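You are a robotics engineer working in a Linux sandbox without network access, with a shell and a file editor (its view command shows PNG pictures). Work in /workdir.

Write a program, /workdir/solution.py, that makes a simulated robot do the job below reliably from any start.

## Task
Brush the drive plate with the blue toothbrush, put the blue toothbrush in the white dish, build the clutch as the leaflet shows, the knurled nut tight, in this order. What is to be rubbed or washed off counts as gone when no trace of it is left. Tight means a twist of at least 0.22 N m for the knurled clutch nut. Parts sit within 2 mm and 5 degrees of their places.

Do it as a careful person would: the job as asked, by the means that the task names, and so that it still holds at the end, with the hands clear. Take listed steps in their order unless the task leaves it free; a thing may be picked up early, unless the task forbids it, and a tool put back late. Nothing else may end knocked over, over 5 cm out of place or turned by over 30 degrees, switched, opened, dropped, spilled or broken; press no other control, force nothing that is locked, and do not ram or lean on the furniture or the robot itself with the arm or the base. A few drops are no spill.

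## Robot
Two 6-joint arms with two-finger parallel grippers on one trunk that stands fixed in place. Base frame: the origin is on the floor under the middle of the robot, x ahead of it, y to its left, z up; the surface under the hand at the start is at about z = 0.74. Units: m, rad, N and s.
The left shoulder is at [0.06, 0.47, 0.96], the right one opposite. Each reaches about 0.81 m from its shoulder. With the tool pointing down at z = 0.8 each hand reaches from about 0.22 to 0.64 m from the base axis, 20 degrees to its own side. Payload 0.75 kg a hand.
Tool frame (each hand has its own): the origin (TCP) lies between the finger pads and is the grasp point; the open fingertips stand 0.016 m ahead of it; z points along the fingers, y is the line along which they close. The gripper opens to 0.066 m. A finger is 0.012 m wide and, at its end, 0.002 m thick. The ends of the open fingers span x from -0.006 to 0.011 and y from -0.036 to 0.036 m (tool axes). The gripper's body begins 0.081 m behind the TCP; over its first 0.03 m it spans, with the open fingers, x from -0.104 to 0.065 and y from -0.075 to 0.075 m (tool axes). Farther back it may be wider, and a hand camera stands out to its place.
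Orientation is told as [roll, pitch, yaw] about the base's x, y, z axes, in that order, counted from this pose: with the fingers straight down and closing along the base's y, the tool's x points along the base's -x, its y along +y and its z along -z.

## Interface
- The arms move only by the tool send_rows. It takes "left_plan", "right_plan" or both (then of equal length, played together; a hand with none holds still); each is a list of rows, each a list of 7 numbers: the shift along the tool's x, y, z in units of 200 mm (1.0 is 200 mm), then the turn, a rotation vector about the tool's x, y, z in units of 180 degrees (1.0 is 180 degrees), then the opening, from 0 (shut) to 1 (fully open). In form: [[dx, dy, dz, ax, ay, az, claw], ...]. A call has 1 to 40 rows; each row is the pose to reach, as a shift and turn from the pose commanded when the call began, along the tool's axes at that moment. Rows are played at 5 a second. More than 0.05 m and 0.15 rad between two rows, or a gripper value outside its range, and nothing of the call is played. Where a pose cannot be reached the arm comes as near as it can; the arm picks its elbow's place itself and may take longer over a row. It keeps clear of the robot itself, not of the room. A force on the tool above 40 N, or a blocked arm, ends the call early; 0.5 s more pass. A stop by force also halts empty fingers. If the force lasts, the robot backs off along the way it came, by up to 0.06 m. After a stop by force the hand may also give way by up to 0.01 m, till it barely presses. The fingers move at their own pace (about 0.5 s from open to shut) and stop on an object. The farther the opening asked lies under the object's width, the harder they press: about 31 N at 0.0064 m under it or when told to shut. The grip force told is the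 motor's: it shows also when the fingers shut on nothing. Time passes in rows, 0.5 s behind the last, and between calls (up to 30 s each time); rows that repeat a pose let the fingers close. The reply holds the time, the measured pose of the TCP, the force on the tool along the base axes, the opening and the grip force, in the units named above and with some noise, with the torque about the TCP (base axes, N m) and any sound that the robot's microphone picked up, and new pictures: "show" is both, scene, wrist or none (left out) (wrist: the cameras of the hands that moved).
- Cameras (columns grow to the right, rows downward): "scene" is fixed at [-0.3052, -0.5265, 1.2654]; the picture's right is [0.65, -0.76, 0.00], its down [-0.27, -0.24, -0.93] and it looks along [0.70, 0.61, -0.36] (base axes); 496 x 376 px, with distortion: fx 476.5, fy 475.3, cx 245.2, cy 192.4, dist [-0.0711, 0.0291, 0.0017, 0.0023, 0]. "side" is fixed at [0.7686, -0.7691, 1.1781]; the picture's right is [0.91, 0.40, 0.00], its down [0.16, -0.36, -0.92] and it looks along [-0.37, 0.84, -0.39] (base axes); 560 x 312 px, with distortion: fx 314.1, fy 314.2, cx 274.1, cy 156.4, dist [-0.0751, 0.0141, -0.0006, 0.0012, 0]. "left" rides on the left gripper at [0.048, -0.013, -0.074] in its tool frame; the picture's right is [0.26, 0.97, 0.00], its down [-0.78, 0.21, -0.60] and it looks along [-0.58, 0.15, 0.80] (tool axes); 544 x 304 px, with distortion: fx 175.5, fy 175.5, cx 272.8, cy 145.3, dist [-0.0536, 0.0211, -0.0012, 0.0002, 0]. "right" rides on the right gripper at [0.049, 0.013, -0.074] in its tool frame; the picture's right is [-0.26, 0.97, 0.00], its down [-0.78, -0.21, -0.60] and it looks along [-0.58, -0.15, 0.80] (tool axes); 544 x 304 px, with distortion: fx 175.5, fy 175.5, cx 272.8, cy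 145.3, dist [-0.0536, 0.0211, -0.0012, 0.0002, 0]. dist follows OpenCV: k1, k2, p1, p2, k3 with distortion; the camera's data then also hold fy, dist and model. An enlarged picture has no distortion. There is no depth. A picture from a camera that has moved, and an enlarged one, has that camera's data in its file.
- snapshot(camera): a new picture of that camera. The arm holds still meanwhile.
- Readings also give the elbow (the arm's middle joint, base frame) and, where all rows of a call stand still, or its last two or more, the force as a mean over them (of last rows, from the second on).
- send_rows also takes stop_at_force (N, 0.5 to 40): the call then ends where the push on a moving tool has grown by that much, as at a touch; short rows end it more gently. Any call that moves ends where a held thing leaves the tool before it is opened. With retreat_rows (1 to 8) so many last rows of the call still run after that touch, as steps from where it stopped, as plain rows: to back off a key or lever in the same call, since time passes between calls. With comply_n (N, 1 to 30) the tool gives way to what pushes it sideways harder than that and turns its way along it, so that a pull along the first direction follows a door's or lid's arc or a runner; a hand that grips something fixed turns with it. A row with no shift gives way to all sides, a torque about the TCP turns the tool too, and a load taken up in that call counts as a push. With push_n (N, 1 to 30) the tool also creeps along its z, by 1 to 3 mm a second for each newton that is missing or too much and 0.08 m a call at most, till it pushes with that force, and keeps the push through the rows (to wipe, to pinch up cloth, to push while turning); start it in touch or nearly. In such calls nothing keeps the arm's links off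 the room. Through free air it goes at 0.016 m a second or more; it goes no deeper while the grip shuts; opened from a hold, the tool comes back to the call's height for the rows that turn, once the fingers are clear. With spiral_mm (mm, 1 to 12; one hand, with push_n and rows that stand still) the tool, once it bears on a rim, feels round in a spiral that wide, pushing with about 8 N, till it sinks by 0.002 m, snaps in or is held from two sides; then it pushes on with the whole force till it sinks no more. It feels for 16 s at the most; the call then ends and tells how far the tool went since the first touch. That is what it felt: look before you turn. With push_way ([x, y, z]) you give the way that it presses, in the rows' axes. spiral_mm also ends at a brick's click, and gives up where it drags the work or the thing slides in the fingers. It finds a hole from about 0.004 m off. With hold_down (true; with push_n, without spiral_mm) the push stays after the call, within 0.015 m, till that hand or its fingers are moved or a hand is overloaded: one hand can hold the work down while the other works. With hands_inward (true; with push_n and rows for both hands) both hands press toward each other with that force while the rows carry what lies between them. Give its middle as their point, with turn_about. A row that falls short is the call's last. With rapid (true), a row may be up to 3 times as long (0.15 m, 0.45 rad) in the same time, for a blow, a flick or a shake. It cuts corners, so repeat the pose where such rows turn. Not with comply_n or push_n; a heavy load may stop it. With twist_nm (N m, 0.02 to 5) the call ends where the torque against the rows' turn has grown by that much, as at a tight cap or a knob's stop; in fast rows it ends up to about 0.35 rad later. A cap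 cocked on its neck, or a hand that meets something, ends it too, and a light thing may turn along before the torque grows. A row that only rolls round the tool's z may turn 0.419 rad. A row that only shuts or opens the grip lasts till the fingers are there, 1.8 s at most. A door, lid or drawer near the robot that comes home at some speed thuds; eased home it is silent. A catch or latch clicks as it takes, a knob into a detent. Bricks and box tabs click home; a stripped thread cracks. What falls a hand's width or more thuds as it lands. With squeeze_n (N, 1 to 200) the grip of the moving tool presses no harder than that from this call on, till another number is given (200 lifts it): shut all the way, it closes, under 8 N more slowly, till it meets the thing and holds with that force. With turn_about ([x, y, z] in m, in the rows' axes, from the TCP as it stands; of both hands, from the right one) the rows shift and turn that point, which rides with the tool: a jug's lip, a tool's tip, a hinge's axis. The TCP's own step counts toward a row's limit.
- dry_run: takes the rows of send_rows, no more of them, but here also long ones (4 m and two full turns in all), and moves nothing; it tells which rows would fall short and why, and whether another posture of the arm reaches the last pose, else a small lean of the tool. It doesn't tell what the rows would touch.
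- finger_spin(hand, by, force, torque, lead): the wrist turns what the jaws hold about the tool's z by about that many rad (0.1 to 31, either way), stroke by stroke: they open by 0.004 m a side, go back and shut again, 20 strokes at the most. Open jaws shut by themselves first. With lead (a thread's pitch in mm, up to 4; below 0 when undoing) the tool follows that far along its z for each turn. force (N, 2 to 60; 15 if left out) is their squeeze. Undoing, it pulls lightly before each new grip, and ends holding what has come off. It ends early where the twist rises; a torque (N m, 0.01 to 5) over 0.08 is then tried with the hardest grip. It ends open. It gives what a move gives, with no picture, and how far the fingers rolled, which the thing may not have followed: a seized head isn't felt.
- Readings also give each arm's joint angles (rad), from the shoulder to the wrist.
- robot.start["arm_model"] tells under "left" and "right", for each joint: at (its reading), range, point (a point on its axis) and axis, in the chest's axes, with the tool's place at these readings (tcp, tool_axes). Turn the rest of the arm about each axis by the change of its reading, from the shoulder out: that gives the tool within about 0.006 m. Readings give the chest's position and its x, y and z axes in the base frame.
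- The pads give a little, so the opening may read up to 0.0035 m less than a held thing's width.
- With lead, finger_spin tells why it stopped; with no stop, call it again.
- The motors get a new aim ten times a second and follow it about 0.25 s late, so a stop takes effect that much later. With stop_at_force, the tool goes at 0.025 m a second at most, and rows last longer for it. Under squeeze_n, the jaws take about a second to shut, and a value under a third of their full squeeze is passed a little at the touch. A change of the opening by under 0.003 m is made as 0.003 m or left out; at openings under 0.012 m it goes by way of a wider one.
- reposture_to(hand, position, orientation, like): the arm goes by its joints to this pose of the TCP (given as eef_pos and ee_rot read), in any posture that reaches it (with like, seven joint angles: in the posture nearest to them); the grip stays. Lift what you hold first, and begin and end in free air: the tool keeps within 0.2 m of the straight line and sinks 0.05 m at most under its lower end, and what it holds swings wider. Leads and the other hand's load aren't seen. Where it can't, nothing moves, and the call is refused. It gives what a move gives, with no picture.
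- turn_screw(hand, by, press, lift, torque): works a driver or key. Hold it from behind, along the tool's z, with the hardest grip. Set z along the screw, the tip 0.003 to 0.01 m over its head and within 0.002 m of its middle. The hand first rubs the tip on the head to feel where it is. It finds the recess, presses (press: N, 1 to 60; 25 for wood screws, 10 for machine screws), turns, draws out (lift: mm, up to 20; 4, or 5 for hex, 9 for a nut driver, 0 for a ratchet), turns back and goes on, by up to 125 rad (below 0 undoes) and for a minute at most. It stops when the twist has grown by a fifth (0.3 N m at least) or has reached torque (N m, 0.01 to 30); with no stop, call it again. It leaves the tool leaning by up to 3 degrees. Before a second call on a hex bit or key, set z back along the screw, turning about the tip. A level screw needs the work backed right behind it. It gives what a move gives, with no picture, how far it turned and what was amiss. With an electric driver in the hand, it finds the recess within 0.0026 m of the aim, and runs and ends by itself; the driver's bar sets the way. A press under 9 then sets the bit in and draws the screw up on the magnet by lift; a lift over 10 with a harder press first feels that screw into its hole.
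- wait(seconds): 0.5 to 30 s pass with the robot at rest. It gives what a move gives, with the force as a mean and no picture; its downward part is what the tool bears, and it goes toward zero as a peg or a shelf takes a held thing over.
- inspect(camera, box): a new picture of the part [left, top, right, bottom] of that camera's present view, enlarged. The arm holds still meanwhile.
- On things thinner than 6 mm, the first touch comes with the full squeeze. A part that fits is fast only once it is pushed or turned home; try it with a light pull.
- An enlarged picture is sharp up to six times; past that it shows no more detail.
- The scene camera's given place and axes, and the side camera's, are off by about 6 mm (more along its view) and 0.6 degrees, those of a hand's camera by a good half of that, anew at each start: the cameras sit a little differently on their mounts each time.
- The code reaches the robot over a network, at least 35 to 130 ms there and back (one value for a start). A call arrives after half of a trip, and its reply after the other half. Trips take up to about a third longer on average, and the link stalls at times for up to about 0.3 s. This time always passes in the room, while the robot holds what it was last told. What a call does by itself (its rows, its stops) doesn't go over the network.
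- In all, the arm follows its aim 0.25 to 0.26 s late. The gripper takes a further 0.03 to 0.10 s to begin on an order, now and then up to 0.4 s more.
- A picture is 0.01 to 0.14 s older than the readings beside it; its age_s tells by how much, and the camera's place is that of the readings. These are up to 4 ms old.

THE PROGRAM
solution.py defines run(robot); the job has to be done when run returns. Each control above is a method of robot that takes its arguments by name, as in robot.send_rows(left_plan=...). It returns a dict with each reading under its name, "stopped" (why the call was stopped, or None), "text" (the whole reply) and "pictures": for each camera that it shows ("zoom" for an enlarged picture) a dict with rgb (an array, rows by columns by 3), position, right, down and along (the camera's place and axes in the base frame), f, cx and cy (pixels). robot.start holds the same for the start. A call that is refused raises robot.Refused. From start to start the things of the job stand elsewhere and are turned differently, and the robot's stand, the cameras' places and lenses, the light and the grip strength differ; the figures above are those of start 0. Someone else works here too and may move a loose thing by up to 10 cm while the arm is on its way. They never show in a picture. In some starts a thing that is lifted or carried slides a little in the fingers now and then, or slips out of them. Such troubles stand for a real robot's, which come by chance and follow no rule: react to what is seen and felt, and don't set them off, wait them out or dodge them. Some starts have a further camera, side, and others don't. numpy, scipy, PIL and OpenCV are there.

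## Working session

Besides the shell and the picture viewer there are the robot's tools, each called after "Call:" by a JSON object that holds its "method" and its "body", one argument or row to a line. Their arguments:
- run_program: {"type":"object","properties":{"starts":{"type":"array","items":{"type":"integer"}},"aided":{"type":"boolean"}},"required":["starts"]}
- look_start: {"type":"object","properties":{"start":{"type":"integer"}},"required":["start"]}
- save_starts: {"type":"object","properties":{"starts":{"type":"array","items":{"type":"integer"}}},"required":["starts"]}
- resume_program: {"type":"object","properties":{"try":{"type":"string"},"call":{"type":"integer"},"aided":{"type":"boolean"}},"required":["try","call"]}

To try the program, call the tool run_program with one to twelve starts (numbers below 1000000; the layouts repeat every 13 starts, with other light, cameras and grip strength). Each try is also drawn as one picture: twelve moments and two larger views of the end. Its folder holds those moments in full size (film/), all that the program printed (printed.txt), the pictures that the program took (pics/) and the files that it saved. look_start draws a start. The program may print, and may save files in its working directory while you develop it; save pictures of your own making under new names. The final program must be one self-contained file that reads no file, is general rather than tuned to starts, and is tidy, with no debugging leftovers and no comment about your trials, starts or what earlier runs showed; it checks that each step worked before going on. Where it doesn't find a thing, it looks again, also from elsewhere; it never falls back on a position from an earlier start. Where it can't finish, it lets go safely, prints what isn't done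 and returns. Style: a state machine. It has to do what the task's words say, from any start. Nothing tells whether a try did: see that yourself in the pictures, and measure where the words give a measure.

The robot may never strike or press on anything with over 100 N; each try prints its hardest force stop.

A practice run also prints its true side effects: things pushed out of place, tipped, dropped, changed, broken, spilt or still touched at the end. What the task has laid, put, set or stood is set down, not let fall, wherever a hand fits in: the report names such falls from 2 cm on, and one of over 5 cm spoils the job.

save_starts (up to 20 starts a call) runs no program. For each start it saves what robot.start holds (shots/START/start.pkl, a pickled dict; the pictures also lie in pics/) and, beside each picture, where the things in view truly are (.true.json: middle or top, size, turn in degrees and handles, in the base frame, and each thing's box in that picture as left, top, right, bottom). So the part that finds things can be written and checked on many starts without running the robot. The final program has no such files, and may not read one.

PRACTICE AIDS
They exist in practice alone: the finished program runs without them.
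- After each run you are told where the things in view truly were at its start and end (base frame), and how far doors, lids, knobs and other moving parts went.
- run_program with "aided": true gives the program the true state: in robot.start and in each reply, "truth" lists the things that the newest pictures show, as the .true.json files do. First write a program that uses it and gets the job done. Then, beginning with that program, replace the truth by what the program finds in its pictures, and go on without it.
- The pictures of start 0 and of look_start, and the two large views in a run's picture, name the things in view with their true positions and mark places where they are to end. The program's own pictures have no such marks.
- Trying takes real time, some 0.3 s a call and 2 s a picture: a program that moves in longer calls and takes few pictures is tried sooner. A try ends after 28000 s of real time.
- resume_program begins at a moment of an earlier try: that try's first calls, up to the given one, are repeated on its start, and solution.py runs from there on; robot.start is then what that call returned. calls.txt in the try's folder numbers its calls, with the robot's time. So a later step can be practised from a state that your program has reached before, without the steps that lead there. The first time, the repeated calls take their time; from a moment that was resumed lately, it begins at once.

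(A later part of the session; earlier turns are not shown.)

```bash
cd /workdir && cat src/l_team.py src/m_job.py
```

```text
# ----------------------------------------------------------------------------- both hands

ROWS = (0.33, 0.5, 0.67)
SCANS = {"left": [(x, y) for y, way in ((0.56, 1), (0.27, -1), (-0.02, 1)) for x in ROWS[::way]],
         "right": [(x, y) for y, way in ((-0.33, 1), (-0.04, -1)) for x in ROWS[::way]]}
FIELD = np.array([[0.11, 0.2, 0], [0.11, -0.2, 0], [-0.11, 0.17, 0], [-0.11, -0.17, 0]])


class Team:
    """Both hands, of which one at a time is out over the table, and their search for things."""

    def __init__(self, robot):
        self.world = World()
        self.planner = Planner(self.world)
        self.left, self.right = self.hands = [Hand(robot, name, self.world) for name in ("left", "right")]
        self.out = self.right

    def use(self, hand):
        if self.out is not hand:
            self.out.park()
            self.out = hand
        return hand

    def scan(self, hand, places=None, shift=(0, 0)):
        """Pictures from high over some places, or else over the hand's whole side of the table."""
        self.use(hand)
        points = [np.r_[np.add(place[:2], shift), TABLE] for place in (SCANS[hand.name] if places is None else places)]
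        return [(hand, hand.picture(point + FIELD)) for point in points
                if hand.view(point, 0.34, -0.8 * hand.bearing(point), 0.15)]

    def take_stock(self, shots):
        """Enter what the pictures show of the things that are still missing; True if none is left."""
        charts = {height: Chart(shots, height) for height in {height for height, _ in STOCK.values()}}
        for kind, (height, _) in STOCK.items():
            missing = kind.count - len(self.world.all(kind))
            for thing in charts[height].things(kind, self.world)[:missing] if missing else []:
                self.world.add(thing)
        self.world.ground = np.vstack([thing.points[:, :2] for thing in self.world.things if thing.kind is not LEAFLET])
        return all(len(self.world.all(kind)) == kind.count for kind in STOCK)

    def search(self, kind, hand, near=None):
        """Look for a thing round a place, and then all over the table."""
        other = self.right if hand is self.left else self.left
        rounds = [] if near is None else [(hand, [near]), (hand, near + polar(0.12, spokes(4)))]
        for scanner, places in rounds + [(hand, None), (other, None)]:
            chart = Chart(self.scan(scanner, places), STOCK[kind][0])
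            for thing in chart.things(kind, self.world)[:2]:
                thing.level = None if kind is BRUSH else thing.level
                self.world.add(thing)
                if scanner.recognise(thing):
                    return thing
                self.world.things.remove(thing)
        raise Mishap(f"no {kind.name} is to be found")

    def loose(self, kind):
        """The things of a kind that are not on the jig; they are sought if none is known."""
        things = [thing for thing in self.world.all(kind) if not thing.fitted]
        return things or [self.search(kind, self.out)]

    def find(self, hand, thing):
        """The thing as seen from close by, or the one that is found in its stead."""
        if self.use(hand).recognise(thing):
            return thing
        self.world.things.remove(thing)
        return self.search(thing.kind, hand, thing.middle)

    def align(self, by_left, by_right):
        """Make both arms agree on a point that they have seen."""
        ways = [np.cross(UP, by_left - hand.chain.shoulder)[:2] * sign for hand, sign in zip(self.hands, (1, -1))]
        angles = np.linalg.solve(np.column_stack(ways), (by_right - by_left)[:2])
        if np.abs(angles).max() > 8 * DEG:
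            raise Mishap("the arms do not agree on where the drive plate lies")
        turn, _ = [hand.calibration.swing(angle) for hand, angle in zip(self.hands, angles)]
        for thing in self.world.things:
            thing.T = turn @ thing.T

    def shift(self, thing, user, onward, limit=np.inf):
        """Move a part to where its user can work with it; False if that would cost more than the limit."""
        plans = {hand: self.planner.shift(hand, thing, user, onward) for hand in self.hands if not hand.held}
        hand = min(plans, key=lambda hand: plans[hand][2])
        if plans[hand][2] >= limit:
            if limit == np.inf:
                raise Mishap(f"the {thing.kind.name} is out of reach")
            return False
        if tilt_of(plans[hand][1]) > LEAN / 2:
            self.find(hand, self.world.one(PLATE))
        thing = self.find(hand, thing)
        grip, place, cost = self.planner.shift(hand, thing, user, onward)
        if cost < np.inf:
            self.take(hand, thing, grip)
            hand.set_down(place)
            thing.moves += 1
        return True

    def take(self, hand, thing, grip):
        self.planner.failed.append(thing.T @ grip.T)
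        self.use(hand).take(thing, grip)
        self.planner.failed.pop()

    def put_down(self, hand):
        """Stand the held thing on a free part of the table."""
        spots = self.world.free_spots(hand.held, [hand.chain.shoulder])
        for spot in spots:
            place = self.planner.place_for(hand, [flat(*(spot + UP * MM), yaw) for yaw in HEADINGS], 30 * MM)
            if place is not None:
                return self.use(hand).set_down(shifted(place, -UP * MM))
        raise Mishap(f"there is no room for the {hand.held.kind.name}")


# ----------------------------------------------------------------------------- the job

RUBBING = 0.55              # the way that the bristles go on each eighth of the plate
UNDER_BRUSH = flat(-21 * MM, 0, 0)      # the place of the brush's rest
DISH_FLOOR = 4.5 * MM
# Heights on the jig.
HUB_TOP, PLATE_TOP, SHAFT_TOP, STUD_TOP = 55 * MM, 86.6 * MM, 88.5 * MM, 102.5 * MM
NUT_ON, NUT_HOME, PITCH = 97.5 * MM, 90 * MM, 1.25 * MM
# The parts in the leaflet's order, with the heights of their undersides.
STEPS = ([(FRICTION, 45.8 * MM), (STEEL, 49.8 * MM), (FRICTION, 51.8 * MM), (PLATE, 52.4 * MM)]
         + [(SPRING, 55.4 * MM)] * 7 + [(COVER, 77.6 * MM), (NUT, NUT_ON)])
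# The rims that a part has to pass on its way down, and the play that it has there.
GATES = {PLATE: [(STUD_TOP, 2 * MM), (SHAFT_TOP, 1.2 * MM)], COVER: [(PLATE_TOP, 1.2 * MM)],
         NUT: [(STUD_TOP, 1 * MM)]}


class Job(Team):
    """The state machine. Each state is a method that returns the next one. After a mishap the
    job takes up again at its phase: the state that decides what the present task still needs."""

    PATIENCE = 30               # states that may pass without progress

    def __init__(self, robot):
        super().__init__(robot)
        self.phase, self.tries = self.calibrate_left, 0
        self.shots = []
        self.stained = list(spokes(8, FIRST_SECTOR + np.pi / 8))    # where the plate is still to be brushed
        self.rounds = 0
        self.cleared = False        # no part lies too close to the jig
        self.seating = None         # the part that was let go on the jig, and its place there
        self.misfits = 0            # times that the part in the hand was offered to its place
        self.turned = 0.0
        self.undone = ["brush the drive plate", "put the toothbrush in the dish", "build the clutch",
                       "tighten the nut"]

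    def run(self):
        state = self.phase
        while state:
            self.tries += 1
            if self.tries > self.PATIENCE:
                state = self.begin(self.give_up) if self.phase not in (self.give_up, self.finish) else None
            try:
                state = state and state()
            except Exception as trouble:
                print(f"Trouble: {trouble}.")
                self.note(trouble)
                state = self.recover
        print("Not done: " + "; ".join(self.undone) + "." if self.undone else "The job is done.")

    def note(self, trouble):
        pass

    def begin(self, phase, done=None):
        """Go on to a phase, having made progress."""
        self.phase, self.tries = phase, 0
        if done:
            self.undone.remove(done)
        return phase

    def recover(self):
        """Draw the hand that was at work straight up and clear."""
        hand = self.out
        hand.ease()
        if not hand.held and hand.claw == 0:
            hand.grip(hand.width + 12 * MM)
        lift = max(20 * MM, self.world.lift(move(hand.tool, hand.bulk())))
        if hand.tool[2, 3] < TABLE + 0.16:
            hand.need(hand.slide(hand.raised(hand.tool, lift), 6 * MM))
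        if hand.held:
            hand.check_hold(3)
        return self.phase

    def give_up(self):
        """Put down what is still held."""
        for hand in self.hands:
            if hand.held and self.tries < 8:
                self.lay_brush() if hand.held.kind is BRUSH else self.put_down(hand)
            elif hand.held:
                self.use(hand).slide(shifted(hand.tool, UP * (TABLE - hand.tool[2, 3])), 4 * MM, stop_at_force=10)
                hand.release(hand.width + 10 * MM, 50 * MM)
        return self.begin(self.finish)

    def finish(self):
        self.out.park()

    # -- getting to know the arms and the table

    def first_scan(self, hand):
        for place, least in zip(SCANS[hand.name], (0.8, 0.75, 0.7, 0.6)):
            self.scan(hand, [place])
            if hand.learn_mount(least):
                break
        else:
            raise Mishap(f"the {hand.name} camera does not show the fingers")
        self.shots = [shot for shot in self.shots if shot[0] is not hand] + self.scan(hand)

    def calibrate_left(self):
        self.world.things.clear()
        self.first_scan(self.left)
        jigs = Chart(self.shots, STOCK[JIG][0]).things(JIG, self.world)
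        if not (jigs and self.left.calibrate(jigs[0], 0.23)):
            raise Mishap("the jig is not to be seen")
        self.world.add(jigs[0])
        self.take_stock(self.shots)
        return self.begin(self.calibrate_right)

    def calibrate_right(self):
        """The left hand sees the plate before and after the right one, in case it is moved meanwhile."""
        plate = self.find(self.left, self.loose(PLATE)[0])
        before = plate.T
        self.first_scan(self.right)
        calibrated = self.right.calibrate(plate, 0.17)
        by_right, plate.T = plate.T, before
        if not (calibrated and self.use(self.left).recognise(plate) and length(plate.T[:2, 3] - before[:2, 3]) < 4 * MM):
            raise Mishap("the drive plate is not where it was")
        self.align(plate.T[:3, 3], by_right[:3, 3])
        return self.begin(self.survey)

    def survey(self):
        """Enter all things anew, now that the pictures fit together, and look again for those missing."""
        self.world.things = self.world.all(JIG) + self.world.all(PLATE)
        if not self.take_stock(self.shots):
            self.take_stock([shot for hand in self.hands for shot in self.scan(hand, shift=(-0.06, 0.1))])
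        for brush in self.world.all(BRUSH):
            self.world.add(Thing(BRUSH_REST, brush.T @ UNDER_BRUSH))
        return self.begin(self.brush)

    # -- brushing

    def brush(self):
        hand = self.right
        if self.left.held:
            self.put_down(self.left)
        if hand.held and hand.held.kind is not BRUSH:
            self.put_down(hand)
        if not hand.held:
            return self.take_brush
        return self.rub if self.stained else self.inspect_plate

    def take_brush(self):
        hand, plate = self.right, self.loose(PLATE)[0]
        brush = self.find(hand, self.loose(BRUSH)[0])
        if brush.level is not None:
            self.world.one(BRUSH_REST).T = brush.T @ UNDER_BRUSH
        costs = {grip: self.planner.taking(hand, brush, grip) + self.planner.rubbing(hand, plate, grip.T).mean()
                 for grip in grips_for(brush, self.world)}
        if min(costs.values()) == np.inf:
            raise Mishap("the toothbrush is out of reach")
        self.take(hand, brush, min(costs, key=costs.get))
        return self.phase

    def turn_plate(self):
        """Move and turn the plate so that the brush reaches what is left to do."""
        hand, grasp = self.right, self.right.grasp
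        costs_at = cache(lambda x, y: self.planner.rubbing(hand, Thing(PLATE, flat(x, y, TABLE)), grasp))

        def brushing(plate):
            angles = np.array(self.stained) + yaw_of(plate.T) - hand.bearing(plate.middle)
            return 2 * costs_at(*plate.T[:2, 3])[np.floor(angles / (np.pi / 4)).astype(int) % 8].mean()

        if self.tries > 10:
            self.lay_brush()
        self.shift(self.loose(PLATE)[0], hand, brushing)
        return self.brush

    def rub(self):
        """Rub one part of the plate, as low as makes the bristles drag. The plate creeps under
        them, so it is looked at anew each time."""
        hand = self.right
        plate = self.find(hand, self.loose(PLATE)[0])
        self.use(hand).check_hold(2)
        slid = step_of(inv(hand.hold.T) @ hand.grasp)
        if length(slid[:3]) > 10 * MM or length(slid[3:]) > 18 * DEG:
            self.lay_brush()
            return self.brush
        for angle in self.stained:
            T, half, cost = self.planner.stroke(hand, plate, angle, hand.grasp)
            if cost < AWKWARD:
                break
        else:
            return self.turn_plate
        bristles = move(inv(hand.grasp), BRISTLES)
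        reach = length((move(T, bristles) - hand.chain.shoulder)[:2])
        hand.travel(shifted(T, UP * 17 * MM))
        hand.need(hand.poise(shifted(T, UP * 7.5 * MM), bristles, 2.5 * MM))
        plate.known, height, lag, rubbed = False, 7.5 * MM, 0.0, 0.0
        while rubbed < RUBBING:
            bears = lag > 3.5 * MM
            if not bears:
                height -= 0.7 * MM + 0.6 * max(0.0, hand.miss(T, bristles)[2] - 1 * MM)
            elif lag > 10 * MM:
                height += 0.7 * MM
            if abs(height) > 12 * MM:
                raise Mishap("the bristles do not run on the drive plate")
            middle, swing = hand.joints_for(shifted(T, UP * height)), half + np.clip(lag, 0, 6 * MM)
            hand.goal = np.r_[hand.goal[0], middle[1:]]
            sides = (0, -1, -1, 0, 1, 1) * (3 if bears else 1)
            hand.need(hand.send([middle + np.eye(6)[0] * side * swing / reach for side in sides]))
            lag = (hand.goal[0] - hand.q[0]) * reach
            rubbed += 12 * max(swing - lag, 4 * MM) * (bears and lag > 3 * MM)
            hand.note("rub", height, lag, hand.miss(T, bristles)[2])
        hand.need(hand.slide(hand.raised(hand.tool, 40 * MM), 8 * MM))
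        self.stained.remove(angle)
        return self.begin(self.brush)

    def inspect_plate(self):
        """Look at the plate from several sides for brown that is left."""
        hand = self.right
        plate, tints = self.find(hand, self.loose(PLATE)[0]), []
        for aside, lean in ((0, 0.6), (-0.9, 0.4), (0.9, 0.3), (0, 0)):
            if self.use(hand).view(plate.middle, 0.19, aside, lean):
                view = hand.picture(plate.points, 25 * MM)
                if hand.sight(plate, 3 * MM, 3 * DEG, view):
                    tints.append(browning(view, inv(hand.camera(view)) @ plate.T))
                    hand.note("tint", tints[-1] / 10)
            if len(tints) > 1 and np.isfinite(tints).any(0).all():
                break
        if not tints:
            raise Mishap("the drive plate is not to be seen")
        brown = np.any(np.nan_to_num(tints) > CLEAN, 0).reshape(8, 2).any(1)
        self.rounds += 1
        if brown.any() and self.rounds < 4:
            self.stained = list(spokes(8, FIRST_SECTOR + np.pi / 8)[brown])
            return self.begin(self.brush)
        return self.begin(self.stow, None if brown.any() else "brush the drive plate")

    def lay_brush(self):
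        """Lay the toothbrush in the dish, on its bristles."""
        hand = self.right
        dish = self.find(hand, self.loose(DISH)[0])
        lying = pose((BRISTLES[0], 0, DISH_FLOOR)) @ SCRUBBING
        places = [flat(*dish.T[:2, 3], TABLE, yaw_of(dish.T) + turn + askew * DEG) @ lying
                  for turn in (0, np.pi) for askew in (0, -8, 8)]
        place = self.planner.place_for(self.use(hand), places, 25 * MM)
        if place is None:
            raise Mishap("the dish is out of reach")
        hand.set_down(place)

    def stow(self):
        """Put the toothbrush in the dish, and see that it lies there."""
        if self.right.held:
            self.lay_brush()
        brush, dish = self.find(self.right, self.loose(BRUSH)[0]), self.find(self.right, self.loose(DISH)[0])
        if np.all(np.abs(move(inv(dish.T), brush.points)[:, :2]) < np.array([118, 48]) * MM):
            return self.begin(self.build, "put the toothbrush in the dish")
        return self.take_brush

    # -- building

    @property
    def step(self):
        return STEPS[sum(thing.fitted for thing in self.world.things)]

    def places(self):
        """The poses in which the next part may be put on the jig, and how high over them it clears the stud."""
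        (kind, height), jig = self.step, self.world.one(JIG).T
        if kind is SPRING:
            standing = [spring.T[:3, 3] for spring in self.world.all(SPRING) if spring.fitted]
            return [flat(*hole[:2], jig[2, 3] + height, yaw) for hole in move(self.world.one(PLATE).T, HOLES)
                    for yaw in HEADINGS if all(length(hole - other) > 15 * MM for other in standing)], 18 * MM
        yaws = spokes(round(2 * np.pi / kind.shape.period), KEY) if kind.shape.period else HEADINGS
        height = HUB_TOP + 2 * MM if kind in DISCS else height
        return [jig @ flat(0, 0, height, yaw) for yaw in yaws], STUD_TOP + 8 * MM - height

    def build(self):
        if self.right.held:
            self.put_down(self.right)
        if self.left.held:
            return self.fit_part
        return self.check_seat if self.seating else self.take_part if self.cleared else self.clear_jig

    def clear_jig(self):
        """Move away the parts that the growing clutch would shut in."""
        hand, jig = self.left, self.world.one(JIG)
        for part in self.world.all(NUT) + self.world.all(COVER) + self.world.all(SPRING):
            if (self.tries < 12 and not part.moves and length(part.middle - jig.middle) < 0.17
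                    and self.planner.taking_later(hand, part) > AWKWARD / 2):
                self.shift(part, hand, lambda part: self.planner.taking_later(hand, part))
                return self.build
        self.cleared = True
        return self.begin(self.build)

    def take_part(self):
        """Take the next part, the farthest first. What the left hand cannot use as it lies is moved first."""
        hand, (places, rise) = self.left, self.places()
        part = max(self.loose(self.step[0]),
                   key=lambda part: (part.level is None) + length(part.middle - hand.chain.shoulder))
        near = length((part.middle - hand.chain.shoulder)[:2]) < hand.REACH
        part = self.find(hand if near else self.right, part)
        grip, _, cost = self.planner.best(hand, part, places, rise) if near else (None, None, np.inf)
        limit = cost - 3 * (1 + part.moves)
        if limit < 1 or not self.shift(part, hand, lambda part: self.planner.best(hand, part, places, rise)[2], limit):
            self.take(hand, part, grip)
        self.misfits = 0
        return self.build

    def fit_part(self):
        hand, (kind, height), (places, rise) = self.use(self.left), self.step, self.places()
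        part, place = hand.held, self.planner.place_for(hand, places, rise)
        self.misfits += 1
        if place is None or self.misfits > 3:
            self.put_down(hand)
            part.known = False
            return self.build
        hand.travel(shifted(place, UP * rise) @ hand.grasp)
        hand.check_hold(2)
        fit = self.fit_disc if kind in DISCS else self.fit_spring if kind is SPRING else self.fit_on_shaft
        self.seating = part, fit(place, height)
        hand.release(hand.width + (6 if kind in DISCS else 9) * MM, 57 * MM if kind in DISCS else 38 * MM)
        return self.check_seat

    def line_up(self, base, place, rim):
        """Hold the part just over the rim that it has to pass, and see both from there.
        `place` gives the part's pose at a height, from the pose of its base."""
        hand = self.left
        hand.need(hand.poise(place(rim + 4 * MM) @ hand.grasp, inv(hand.grasp)[:3, 3]))
        hand.check_hold(1)
        hand.sight(base, 0.7 * MM, 0.4 * DEG)
        hand.need(hand.poise(place(rim + 4 * MM) @ hand.grasp, inv(hand.grasp)[:3, 3]))

    def fit_disc(self, place, height):
        """The inner finger stops on the hub, so the disc goes on with its far side low and drops the rest."""
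        hand, jig = self.left, self.world.one(JIG)
        yaw = yaw_of(inv(jig.T) @ place)

        def dipped(lift):
            tips = move(hand.grasp, finger_points(hand.width)[:16])
            near = unit(np.r_[tips.mean(0)[:2], 0])
            inner = (tips @ near).min()
            top = HUB_TOP + max(0.0, 0.6 * MM - tips[:, 2].min())
            dip = np.clip((top - height - 0.8 * MM) / (inner + 50 * MM), 0, 5 * DEG)
            tilted = pose(UP * (top - dip * inner + lift), rot(np.cross(near, UP) * dip))
            return jig.T @ flat(0, 0, 0, yaw) @ tilted

        hand.need(hand.slide(dipped(18 * MM) @ hand.grasp, 8 * MM))
        self.line_up(jig, dipped, 4 * MM)
        bias = np.zeros(3)
        for attempt in range(8):
            hand.need(hand.stroke(shifted(dipped(-0.5 * MM), bias) @ hand.grasp, 10 * MM))
            miss = hand.held_miss(dipped(0))
            hand.note("disc", miss, yaw_of(inv(dipped(0)) @ hand.tool @ inv(hand.grasp)), dipped(0))
            if length(miss[:2]) < (0.5 + 0.05 * attempt) * MM and miss[2] < (1.2 + 0.1 * attempt) * MM:
                break
            bias[:2] -= 0.5 * miss[:2]
        return jig.T @ flat(0, 0, height, yaw)

    def fit_spring(self, place, height):
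        hand, plate = self.left, self.world.one(PLATE)
        hole = (inv(plate.T) @ place)[:3, 3] * [1, 1, 0]

        def at(z):
            return flat(*move(plate.T, hole + UP * z), yaw_of(place))

        self.line_up(plate, at, FACE)
        if not hand.enter(at(FACE - 0.35 * MM), 4.5 * MM, 0.9 * MM):
            raise Mishap("the spring does not go into its hole")
        hand.settle(at(2 * MM))
        return at(3 * MM)

    def fit_on_shaft(self, place, height):
        hand, jig, kind = self.left, self.world.one(JIG), self.left.held.kind
        yaw, top = yaw_of(inv(jig.T) @ place), GATES[kind][0][0]

        def at(z, twist=0):
            return jig.T @ flat(0, 0, z, yaw + twist * DEG)

        hand.need(hand.slide(at(top + 10 * MM) @ hand.grasp, 6 * MM))
        self.line_up(jig, at, top)
        if not all(hand.enter(at(rim), 5.5 * MM, play) for rim, play in GATES[kind]):
            raise Mishap(f"the {kind.name} does not go onto the shaft")
        twists = (0, 3, -3, 6, -6) if kind is PLATE else (0,)
        if not any(hand.settle(at(height, twist)) < 2.5 * MM for twist in twists):
            raise Mishap(f"the {kind.name} does not go home")
        return at(height)

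    def sits(self, part, seat):
        """Whether a part is seen at its seat, from where the hand is or else from two more sides.
        If not, it is left at the pose in which it was seen last."""
        hand, seen = self.use(self.left), seat
        for side, doubt in ((None, 0.7 * MM), ((0, 0.1), 1 * MM), ((0.9, 0.4), 4 * MM)):
            part.T, part.level = seat, None
            if (not side or hand.view(part.middle, 0.12 + 0.8 * part.kind.radius, *side)) and hand.sight(
                    part, doubt, 3 * DEG):
                seen, off = part.T, inv(seat) @ part.T
                if length(off[:2, 3]) < 2 * MM and abs(off[2, 3]) + 0.5 * part.kind.radius * tilt_of(off) < 2.3 * MM:
                    return True
        part.T = seen
        return False

    def check_seat(self):
        part, seat = self.seating
        sits, self.seating = self.sits(part, seat), None
        if not sits:
            raise Mishap(f"the {part.kind.name} does not sit in its place")
        part.T, part.level, part.fitted = flat(*part.T[:2, 3], seat[2, 3], yaw_of(part.T)), seat[2, 3], True
        if part.kind is NUT:
            return self.begin(self.tighten, "build the clutch")
        return self.begin(self.build)

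    # -- tightening

    def tighten(self):
        """Turn the nut stroke by stroke, until it has twice in a row withstood the wrist."""
        hand, jig, nut = self.use(self.left), self.world.one(JIG), self.world.one(NUT)
        travel = 2 * np.pi * (NUT_ON - NUT_HOME) / PITCH

        def at(yaw, lift=0.0):
            height = max(NUT_HOME, NUT_ON - PITCH * (self.turned + first - yaw) / (2 * np.pi))
            return flat(*move(jig.T, UP * (height + lift)), yaw) @ grasp

        grasp, first, last = self.planner.turns(hand, nut)
        hand.claw = NUT_OPENING / OPENING
        hand.travel(at(first, 30 * MM))
        hand.sight(jig, 0.7 * MM, 0.4 * DEG)
        hand.need(hand.poise(at(first, 6 * MM)))
        stops = 0
        while stops < 2:
            if length(hand.miss(at(first, 0.5 * MM))) > 1.5 * MM:
                hand.need(hand.poise(at(first, 0.5 * MM), within=1.2 * MM))
            hand.ease()
            hand.grip(0)
            if abs(hand.width - 2 * NUT.radius + 1.5 * MM) > 3.5 * MM:
                raise Mishap("the fingers missed the knurled nut")
            slow = stops > 0 or self.turned > travel + 1.5
            yaws = np.arange(first, max(last, first - 1) if slow else last, -0.03 if slow else -0.13)[1:]
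            twist = 0.36 if slow and self.turned < travel + 4 else 0.26
            arrived = hand.send([hand.joints_for(at(yaw, -0.6 * MM)) for yaw in yaws], twist_nm=twist)
            hand.need(arrived or hand.says("the torque grew"))
            stroke = (first - yaw_of(hand.tool @ inv(grasp)) + 0.5) % (2 * np.pi) - 0.5
            hand.note("turn", stroke / DEG / 1e3, self.turned / DEG / 1e3, twist, hand.miss(at(first - stroke)), hand.torque)
            self.turned += max(0.0, stroke)
            stops = 0 if arrived or self.turned < travel - 2 else stops + 1
            hand.grip(NUT_OPENING, 3)
            if stops < 2:
                back = np.linspace(first - stroke, first + 0.03, 2 + int(abs(stroke) / 0.35))[1:]
                lift = PITCH * (first - back) / (2 * np.pi) * (self.turned < travel)
                hand.need(hand.send([hand.joints_for(at(yaw, z + 0.5 * MM)) for yaw, z in zip(back, lift)]
                                    + [hand.joints_for(at(first, 0.5 * MM))] * 2, rapid=True))
            self.tries += 0.25
            if self.tries > self.PATIENCE:
                raise Mishap("the knurled nut does not come tight")
        hand.release(NUT_OPENING, 38 * MM)
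        if not self.sits(nut, jig.T @ flat(0, 0, NUT_HOME)):
            self.turned = travel - 2 * np.pi * max(0.0, nut.T[2, 3] - jig.T[2, 3] - NUT_HOME) / PITCH
            raise Mishap("the knurled nut is not down on the cover")
        return self.begin(self.finish, "tighten the nut")


def run(robot):
    Job(robot).run()
```

```bash
cd /workdir && cat src/d_parts.py src/i_a_world.py src/h_map.py
```

```text
# ----------------------------------------------------------------------------- the parts

TABLE = 0.74
PLATFORM = (0.18, 0.835)        # the front and the top of the platform that the arms stand on
REST = 14 * MM                  # height of the wooden rests under the discs
KEY = -np.pi / 2                # where the jig's key points
FACE = 6.15 * MM                # height of the drive plate's face
HOLES = polar(38.04, spokes(7, -4.0 * DEG)) * MM        # the spring holes, from the keyway on


def jig_shape():
    s, sides, notches = Shape(2 * np.pi), spokes(4), spokes(6, KEY)
    s.line((69.15, -65, 10.2), (69.15, 65, 10.2), 24, (-1, 0, 0), sides)
    s.line((69.15, -65, 0), (69.15, 65, 0), 24, (1, 0, 0), sides)
    for side in sides:
        s.ring(5.25, 14.9, 12, -1, polar(83.35, side + np.pi / 4))
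    s.ring(51.3, 45.8, 120, -1)
    s.ring(51.3, 40.2, 120, 1)
    s.ring(29.55, 54.65, 90, -1, gaps=(6, KEY, 9.2))
    s.ring(29.55, 45.8, 90, 1, gaps=(6, KEY, 9.2))
    s.line((25.4, -3, 54.65), (25.4, 3, 54.65), 3, (-1, 0, 0), notches)
    for sign in (1, -1):
        s.line((25.9, 4.1 * sign, 53.65), (28.9, 4.1 * sign, 53.65), 2, (0, sign, 0), notches)
        s.line((29.25, 4.1 * sign, 46.8), (29.25, 4.1 * sign, 52.6), 3, (1, 0, 0), notches)
        s.line((1.6 * sign, -10, 55.6), (1.6 * sign, -10, 66), 4)
    s.ring(7.85, 54.65, 20, 1)
    s.ring(4.95, 102.5, 20)
    s.block((-70, -70, 0), (70, 70, 15))
    s.body(0, 23.2, 10, 40.2)
    s.body(0, 51.3, 40.2, 45.8)
    s.body(0, 29.1, 45.8, 54.65)
    s.body(0, 7.85, 54.65, 88.5, 10)
    s.body(0, 5.85, 88.5, 102.5, 4)
    return s


def friction_shape():
    s, tabs = Shape(np.pi / 4), spokes(8)
    s.ring(49.45, 3.45, 128)
    s.ring(30.8, 3.45, 96)
    s.line((54.45, -5, 2.6), (54.45, 5, 2.6), 4, (-1, 0, 0), tabs)
    for sign in (1, -1):
        s.line((50.5, 5.95 * sign, 2.6), (54, 5.95 * sign, 2.6), 2, (0, -sign, 0), tabs)
    s.body(30.8, 49.45, 0, 3.45)
    return s


def steel_shape():
    s, teeth = Shape(np.pi / 3), spokes(6)
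    s.ring(50, 2.05, 128)
    s.ring(50, 0.5, 128, 1)
    s.ring(30.35, 2.05, 96, gaps=(6, 0, 8.2))
    s.ring(30.35, 0.5, 96, -1, gaps=(6, 0, 8.2))
    s.line((26.65, -2.6, 2.05), (26.65, 2.6, 2.05), 3, turns=teeth)
    for sign in (1, -1):
        s.line((27.1, 3.1 * sign, 2.05), (29.6, 3.1 * sign, 2.05), 2, (0, -sign, 0), teeth)
    s.body(30.35, 50, 0.5, 2.05)
    return s


def plate_shape():
    s, tabs = Shape(2 * np.pi), spokes(8, 16.3 * DEG)
    s.ring(56.85, 6.15, 128, gaps=(8, tabs[0], 17), plain=1)
    s.line((61.2, -5.9, 6.95), (61.2, 5.9, 6.95), 4, (-1, 0, 0), tabs)
    s.line((55.2, -5.9, 6.95), (55.2, 5.9, 6.95), 4, turns=tabs, plain=1)
    for sign in (1, -1):
        s.line((56.2, 6.9 * sign, 6.95), (60.7, 6.9 * sign, 6.95), 3, (0, -sign, 0), tabs)
    for hole in HOLES:
        s.ring(6.2, 6.15, 20, 0, hole / MM, plain=-1)
    s.ring(2.45, 6.15, 12, 0, polar(49.8, 176.3 * DEG), plain=-1)
    s.ring(9.8, 34.25, 30, gaps=(1, 0, 7), plain=-1)
    s.body(9.8, 14.2, 6.15, 34.25)
    s.body(9.8, 56.85, 3, 6.15)
    s.body(9.8, 19, 6.15, 8)
    return s


def cover_shape():
    s = Shape()
    s.ring(46.55, 3.0, 128, -1)
    s.ring(46.55, 0.85, 128, 1)
    s.ring(20.6, 12.8, 64)
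    s.ring(20.6, 3.0, 64, 1)
    s.ring(14.2, 12.8, 48)
    s.body(14.2, 46.55, 0.85, 3.0)
    s.body(14.2, 20.6, 3.0, 12.8, 3)
    return s


def nut_shape():
    s = Shape()
    s.ring(17.5, 14.5, 80, weight=0.5)
    s.ring(17.5, 0.5, 80, 1, weight=0.5)
    s.ring(6.2, 14.5, 40)
    s.body(6.2, 17.5, 0.5, 14.5, 6)
    return s


def spring_shape():
    s = Shape()
    s.ring(5.72, 22.1, 40, -1)
    s.ring(5.72, 0.5, 40, 1)
    s.ring(3.85, 22.1, 30)
    s.body(3.85, 5.76, 0.5, 22.1, 12)
    return s


def brush_shape():
    """The brush as it lies on its rest: the head toward +x, the bristles down."""
    s = Shape(2 * np.pi)
    side = [(-95, 0), (-93.5, 4), (-88, 6.8), (-60, 6.7), (-20, 5.7), (-3, 5.8), (28, 3.1), (39, 3.1),
            (51, 6.2), (84, 5.9), (92.5, 3.6), (95, 0)]
    for (a, u), (b, v) in zip(side, side[1:]):
        for sign in (1, -1):
            s.line((a, u * sign, 20 - 0.022 * a), (b, v * sign, 20 - 0.022 * b), 2 + int((b - a) / 3))
    s.block((-95, -7, 19), (-25, 7, 28))
    s.block((-25, -6, 16), (45, 6, 25))
    s.block((45, -6, 4.5), (89, 6, 20))
    s.block((89, -4, 14), (95, 4, 19))
    return s


def brush_rest_shape():
    s = Shape(np.pi)
    for x in (-42.5, 42.5):
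        for sign in (1, -1):
            s.line((x + 4.8 * sign, -20, 16), (x + 4.8 * sign, 20, 16), 10)
            s.line((x - 4, 20 * sign, 16), (x + 4, 20 * sign, 16), 3)
    s.block((-48, -20, 0), (48, 20, 16))
    return s


def disc_rest_shape():
    s, both = Shape(np.pi), spokes(2)
    for y in (24, 32):
        s.line((-50, y, 14), (50, y, 14), 40, turns=both)
    s.line((50, 24, 14), (50, 32, 14), 4, turns=both)
    s.line((10, -22, 4), (10, 22, 4), 18, turns=both)
    s.block((-50, 24, 0), (50, 32, 14))
    s.block((-50, -32, 0), (50, -24, 14))
    s.block((-10, -24, 0), (10, 24, 4))
    return s


def dish_shape():
    s, both = Shape(np.pi), spokes(2)
    s.line((-108, 50, 19), (108, 50, 19), 60, turns=both)
    s.line((120, -38, 19), (120, 38, 19), 24, turns=both)
    s.block((-120, -50, 0), (120, 50, 4))
    for sign in (1, -1):
        s.block((-120, 47.5 * sign - 2.5, 0), (120, 47.5 * sign + 2.5, 20))
        s.block((117.5 * sign - 2.5, -50, 0), (117.5 * sign + 2.5, 50, 20))
    return s


def leaflet_shape():
    """The board, from the middle of its lower edge."""
    s = Shape(2 * np.pi)
    s.block((0, -215, 0), (15, 215, 300))
    return s


def clutch_shape():
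    """The room that the finished clutch takes up on the jig."""
    s = Shape()
    for radius, top in ((61, 60), (47, 81), (21, 91)):
        s.body(0, radius, 45, top)
    return s


class Kind:
    """A sort of thing: its shape, how many the job has, and the upright cylinder that holds it."""

    def __init__(self, name, shape, count=1):
        self.name, self.shape, self.count, self.points = name, shape, count, shape.hull()
        self.radius = np.linalg.norm(self.points[:, :2], axis=1).max()
        self.height = self.points[:, 2].max()


JIG = Kind("jig", jig_shape())
FRICTION = Kind("friction disc", friction_shape(), 2)
STEEL = Kind("steel disc", steel_shape())
PLATE = Kind("drive plate", plate_shape())
COVER = Kind("spring cover", cover_shape())
NUT = Kind("knurled nut", nut_shape())
SPRING = Kind("spring", spring_shape(), 7)
BRUSH = Kind("toothbrush", brush_shape())
BRUSH_REST = Kind("brush rest", brush_rest_shape())
DISC_REST = Kind("disc rest", disc_rest_shape(), 3)
DISH = Kind("dish", dish_shape())
LEAFLET = Kind("leaflet", leaflet_shape())
CLUTCH = Kind("clutch", clutch_shape())
DISCS = (FRICTION, STEEL)
LANDMARKS = (JIG, PLATE, FRICTION, STEEL, COVER)        # large and sharp enough to calibrate on


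# ----------------------------------------------------------------------------- what lies where

class Thing:
    """Something on the table, where it was last seen."""

    def __init__(self, kind, T, level=TABLE):
        self.kind, self.T = kind, T
        self.level = level          # the height that it lies flat on, if that is known
        self.spot = None            # its place in the calibration, for as long as it stays put
        self.rest = None            # what it lies on, if not on the table
        self.known = False          # it has been seen from close by
        self.moves = 0              # how often it has been moved to a handier place
        self.fitted = False

    @property
    def middle(self):
        return move(self.T, UP * self.kind.height / 2)

    @property
    def points(self):
        return move(self.T, self.kind.points)

    @property
    def lying(self):
        return tilt_of(self.T) > 45 * DEG

    @property
    def landmark(self):
        return self.kind in LANDMARKS and self.level is not None and not self.fitted

    def spread(self, doubt, turn):
        """The covariance, in its own frame, of its pose if it may be this far off along the table."""
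        rise, tilt = (0, 0) if self.level is not None else (max(doubt / 2, 2 * MM), max(10 * doubt, 2 * DEG))
        back = carry(pose(axes=self.T[:3, :3].T))
        return back @ scatter([doubt, doubt, rise], [tilt, tilt, turn]) @ back.T

    def postures(self, bearing):
        """The poses that cannot be told apart from afar, the usual one first."""
        if self.kind is BRUSH and not self.known:
            return [self.T, self.T @ flat(0, 0, 0, np.pi)]
        if self.kind is SPRING and not self.known:
            on_side = pose((-SPRING.height / 2, 0, SPRING.radius), rot([0, np.pi / 2, 0]))
            return [self.T] + [flat(*self.T[:3, 3], bearing + yaw) @ on_side
                               for yaw in np.arange(100, 270, 20) * DEG]
        return [self.T]


AWKWARD = 8                 # the cost of a pose that is taken only for want of a better one


class World:
    """The things that are known, and the room that they leave."""

    CARRY = 45 * MM             # nothing travels lower than this over the table

    def __init__(self):
        self.things = []
        self.ground = np.zeros((0, 2))      # points where things were found, so that there is table

    def all(self, kind):
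        return [thing for thing in self.things if thing.kind is kind]

    def one(self, kind):
        return self.all(kind)[0]

    def add(self, thing):
        """Enter a thing, and its rest unless that is known already."""
        if thing.rest:
            known = [rest for rest in self.all(thing.rest.kind) if length(rest.middle - thing.rest.middle) < 0.04]
            self.things += [] if known else [thing.rest]
            thing.rest = (known or [thing.rest])[0]
        self.things.append(thing)

    def vacancy(self, kind, place):
        """How believable it is, from 0 to 1, that one more such thing lies at a place."""
        belief = 1.0
        for thing in self.things:
            if thing.kind is LEAFLET:
                belief *= (place - thing.T[:2, 3]) @ unit(thing.T[:2, 0]) < 0
            elif thing.kind is kind:
                belief *= length(place - thing.middle[:2]) > kind.radius + 8 * MM
            elif thing.kind is not DISC_REST and within(thing.points, place):
                belief = min(belief, 0.5)
        return belief

    def clearance(self, points, ignore=()):
        """How far the nearest of the points is from the table, the robot's platform or any thing."""
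        least = min(points[:, 2].min() - TABLE, np.max(points[:, ::2] - PLATFORM, 1).min())
        for thing in self.things:
            offset = points - thing.middle
            near = points[np.sum(offset ** 2, 1) < (thing.kind.radius + thing.kind.height + 0.03) ** 2]
            if len(near) and thing not in ignore:
                least = min(least, thing.kind.shape.distance(move(inv(thing.T), near)).min())
        return least

    def lift(self, points):
        """How much higher the points have to be to pass over everything."""
        lift = max(0.0, TABLE + self.CARRY - points[:, 2].min())
        while lift < 0.2 and self.clearance(points + UP * lift) < 16 * MM:
            lift += 8 * MM
        return lift

    def crowding(self, T, width, ignore=()):
        """How tight a pose is for the hand; infinite if it does not fit."""
        fingers = self.clearance(move(T, finger_points(width)) + UP * 4 * MM, ignore)
        room = self.clearance(move(T, BODY)) if fingers > 0 else 0.0
        if room < 1 * MM:
            return np.inf
        return (2 * max(0, 1 - fingers / (4 * MM)) ** 2 + 2 * max(0, 1 - room / (20 * MM)) ** 2
                + AWKWARD * (room < 6 * MM))

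    def free_spots(self, thing, shoulders, prop=None):
        """Places with room for a thing, the best for arms with these shoulders first.
        With a prop, they are those at which the thing overlaps its rim."""
        taken = np.vstack([other.points[:, :2] for other in self.things if other not in (thing, prop)])
        outline = outline_of(self.ground)
        spots = np.mgrid[0.2:0.8:0.01, -0.6:0.7:0.01].reshape(2, -1).T
        if prop:
            spots = (prop.middle + polar(95 * MM, spokes(48)))[:, :2]
        spots = spots[[cv2.pointPolygonTest(outline, tuple(spot.tolist()), False) > 0 for spot in spots]]
        room = cKDTree(taken).query(spots)[0] - thing.kind.radius
        far = np.max([np.linalg.norm(spots - shoulder[:2], axis=1) for shoulder in shoulders], 0)
        cost = 4 * (1 - room / 0.035).clip(0) ** 2 + ((far - 0.5) / 0.1).clip(0) ** 2
        chosen = []
        for index in np.argsort(cost):
            if room[index] > 4 * MM and all(length(spots[index] - spot[:2]) > 0.025 for spot in chosen):
                chosen.append(np.r_[spots[index], TABLE])
            if len(chosen) == 6:
                break
        return chosen


def outline_of(points):
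    return cv2.convexHull(points[:, :2].astype(np.float32))


def within(points, place):
    """Whether a place lies within the outline of some points, seen from above."""
    return cv2.pointPolygonTest(outline_of(points), tuple(place[:2].tolist()), False) > 0


# ----------------------------------------------------------------------------- self-calibration

class Spot:
    """Where a part lies flat and at rest: x, y and yaw are found, z is known."""

    def __init__(self, T, z):
        self.place, self.z = np.array([T[0, 3], T[1, 3], yaw_of(T)]), z

    @property
    def T(self):
        return flat(self.place[0], self.place[1], self.z, self.place[2])


class Calibration:
    """Finds an arm's errors and the parts' places together, from all that its camera has seen."""

    JOINT_NOISE = np.array([0.03, 0.03, 0.04, 0.1, 0.1, 0.1]) * DEG

    def __init__(self, arm):
        self.arm, self.spots, self.sightings = arm, [], []
        self.count = len(arm.errors)
        self.weight, self.mean = np.diag(arm.ERROR_SPREAD ** -2), np.zeros(self.count)
        self.solve()

    def columns(self, spot):
        return self.count + 3 * self.spots.index(spot) + np.arange(3)

    def add_mount(self, fit):
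        """Take in a fit of the fingers, which gives the tool's pose in the camera."""
        back = carry(inv(fit.T))
        information = loosened(back.T @ fit.information @ back, scatter(0.1 * MM, 0.1 * DEG))
        weight = self.weight[11:, 11:]
        measured = step_of(inv(self.arm.told_mount) @ inv(fit.T))
        self.mean[11:] = np.linalg.solve(weight + information, weight @ self.mean[11:] + information @ measured)
        weight += information
        self.solve()

    def noise(self, by_joint, camera, T):
        """The scatter of a part's pose, in its own frame, that no calibration takes away."""
        by_joint = carry(inv(T)) @ by_joint * self.JOINT_NOISE
        depth = np.r_[(inv(T) @ camera)[:3, 3] * 0.003, 0, 0, 0]
        return by_joint @ by_joint.T + np.outer(depth, depth) + scatter(0.15 * MM, 0.1 * DEG)

    def doubt(self, view, T, spot=None):
        """The covariance, in its own frame, of a part's pose as foretold for a picture."""
        camera, by_joint, by_error = self.arm.camera_at(view.q)
        jacobian, columns = -carry(inv(T)) @ by_error, np.arange(self.count)
        if spot in self.spots:
            jacobian, columns = np.c_[jacobian, self.by_place(T)], np.r_[columns, self.columns(spot)]
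        return (jacobian @ self.covariance[np.ix_(columns, columns)] @ jacobian.T
                + self.noise(by_joint, camera, T))

    @staticmethod
    def by_place(T):
        jacobian = np.zeros((6, 3))
        jacobian[:3, :2], jacobian[5, 2] = T[:2, :3].T, 1.0
        return jacobian

    def add(self, view, spot, fit):
        if spot not in self.spots:
            self.spots.append(spot)
        camera, by_joint, _ = self.arm.camera_at(view.q)
        self.sightings.append((view.q, spot, fit.T, loosened(fit.information, self.noise(by_joint, camera, spot.T))))
        self.solve()

    def swing(self, angle):
        """Turn all about the arm's first joint, which an arm cannot tell from its own pictures."""
        foot = self.arm.chain.shoulder
        turn = pose(foot, rot(UP * angle)) @ pose(-foot)
        for errors in (self.arm.errors, self.mean):
            errors[0] += angle * np.sign(self.arm.chain.axes[0, 2])
        for spot in self.spots:
            spot.place = Spot(turn @ spot.T, spot.z).place
        self.solve()
        return turn

    def solve(self):
        arm, own = self.arm, np.arange(self.count)
        size = self.count + 3 * len(self.spots)
        for _ in range(5):
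            normal, pull = np.eye(size) * 25.0, np.zeros(size)
            normal[np.ix_(own, own)] += self.weight
            pull[own] += self.weight @ (self.mean - arm.errors)
            for q, spot, seen, information in self.sightings:
                camera, _, by_error = arm.camera_at(q)
                T = spot.T
                miss = step_of(inv(camera @ seen) @ T)
                jacobian = np.c_[-carry(inv(T)) @ by_error, self.by_place(T)]
                weighted = jacobian.T @ information / np.sqrt(1 + miss @ information @ miss / 16)
                columns = np.r_[own, self.columns(spot)]
                normal[np.ix_(columns, columns)] += weighted @ jacobian
                pull[columns] -= weighted @ miss
            self.covariance = np.linalg.inv(normal)
            step = self.covariance @ pull
            arm.errors += step[own]
            for spot in self.spots:
                spot.place += step[self.columns(spot)]
            if np.abs(step).max() < 3e-4:
                break


def scatter(shift, turn):
    """The covariance of a pose that is in doubt by this much along and about its axes."""
    return np.diag(np.r_[np.broadcast_to(shift, 3), np.broadcast_to(turn, 3)] ** 2)


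def loosened(information, noise):
    """The information that is left when noise with this covariance is added."""
    return information @ np.linalg.inv(np.eye(6) + noise @ information)
```

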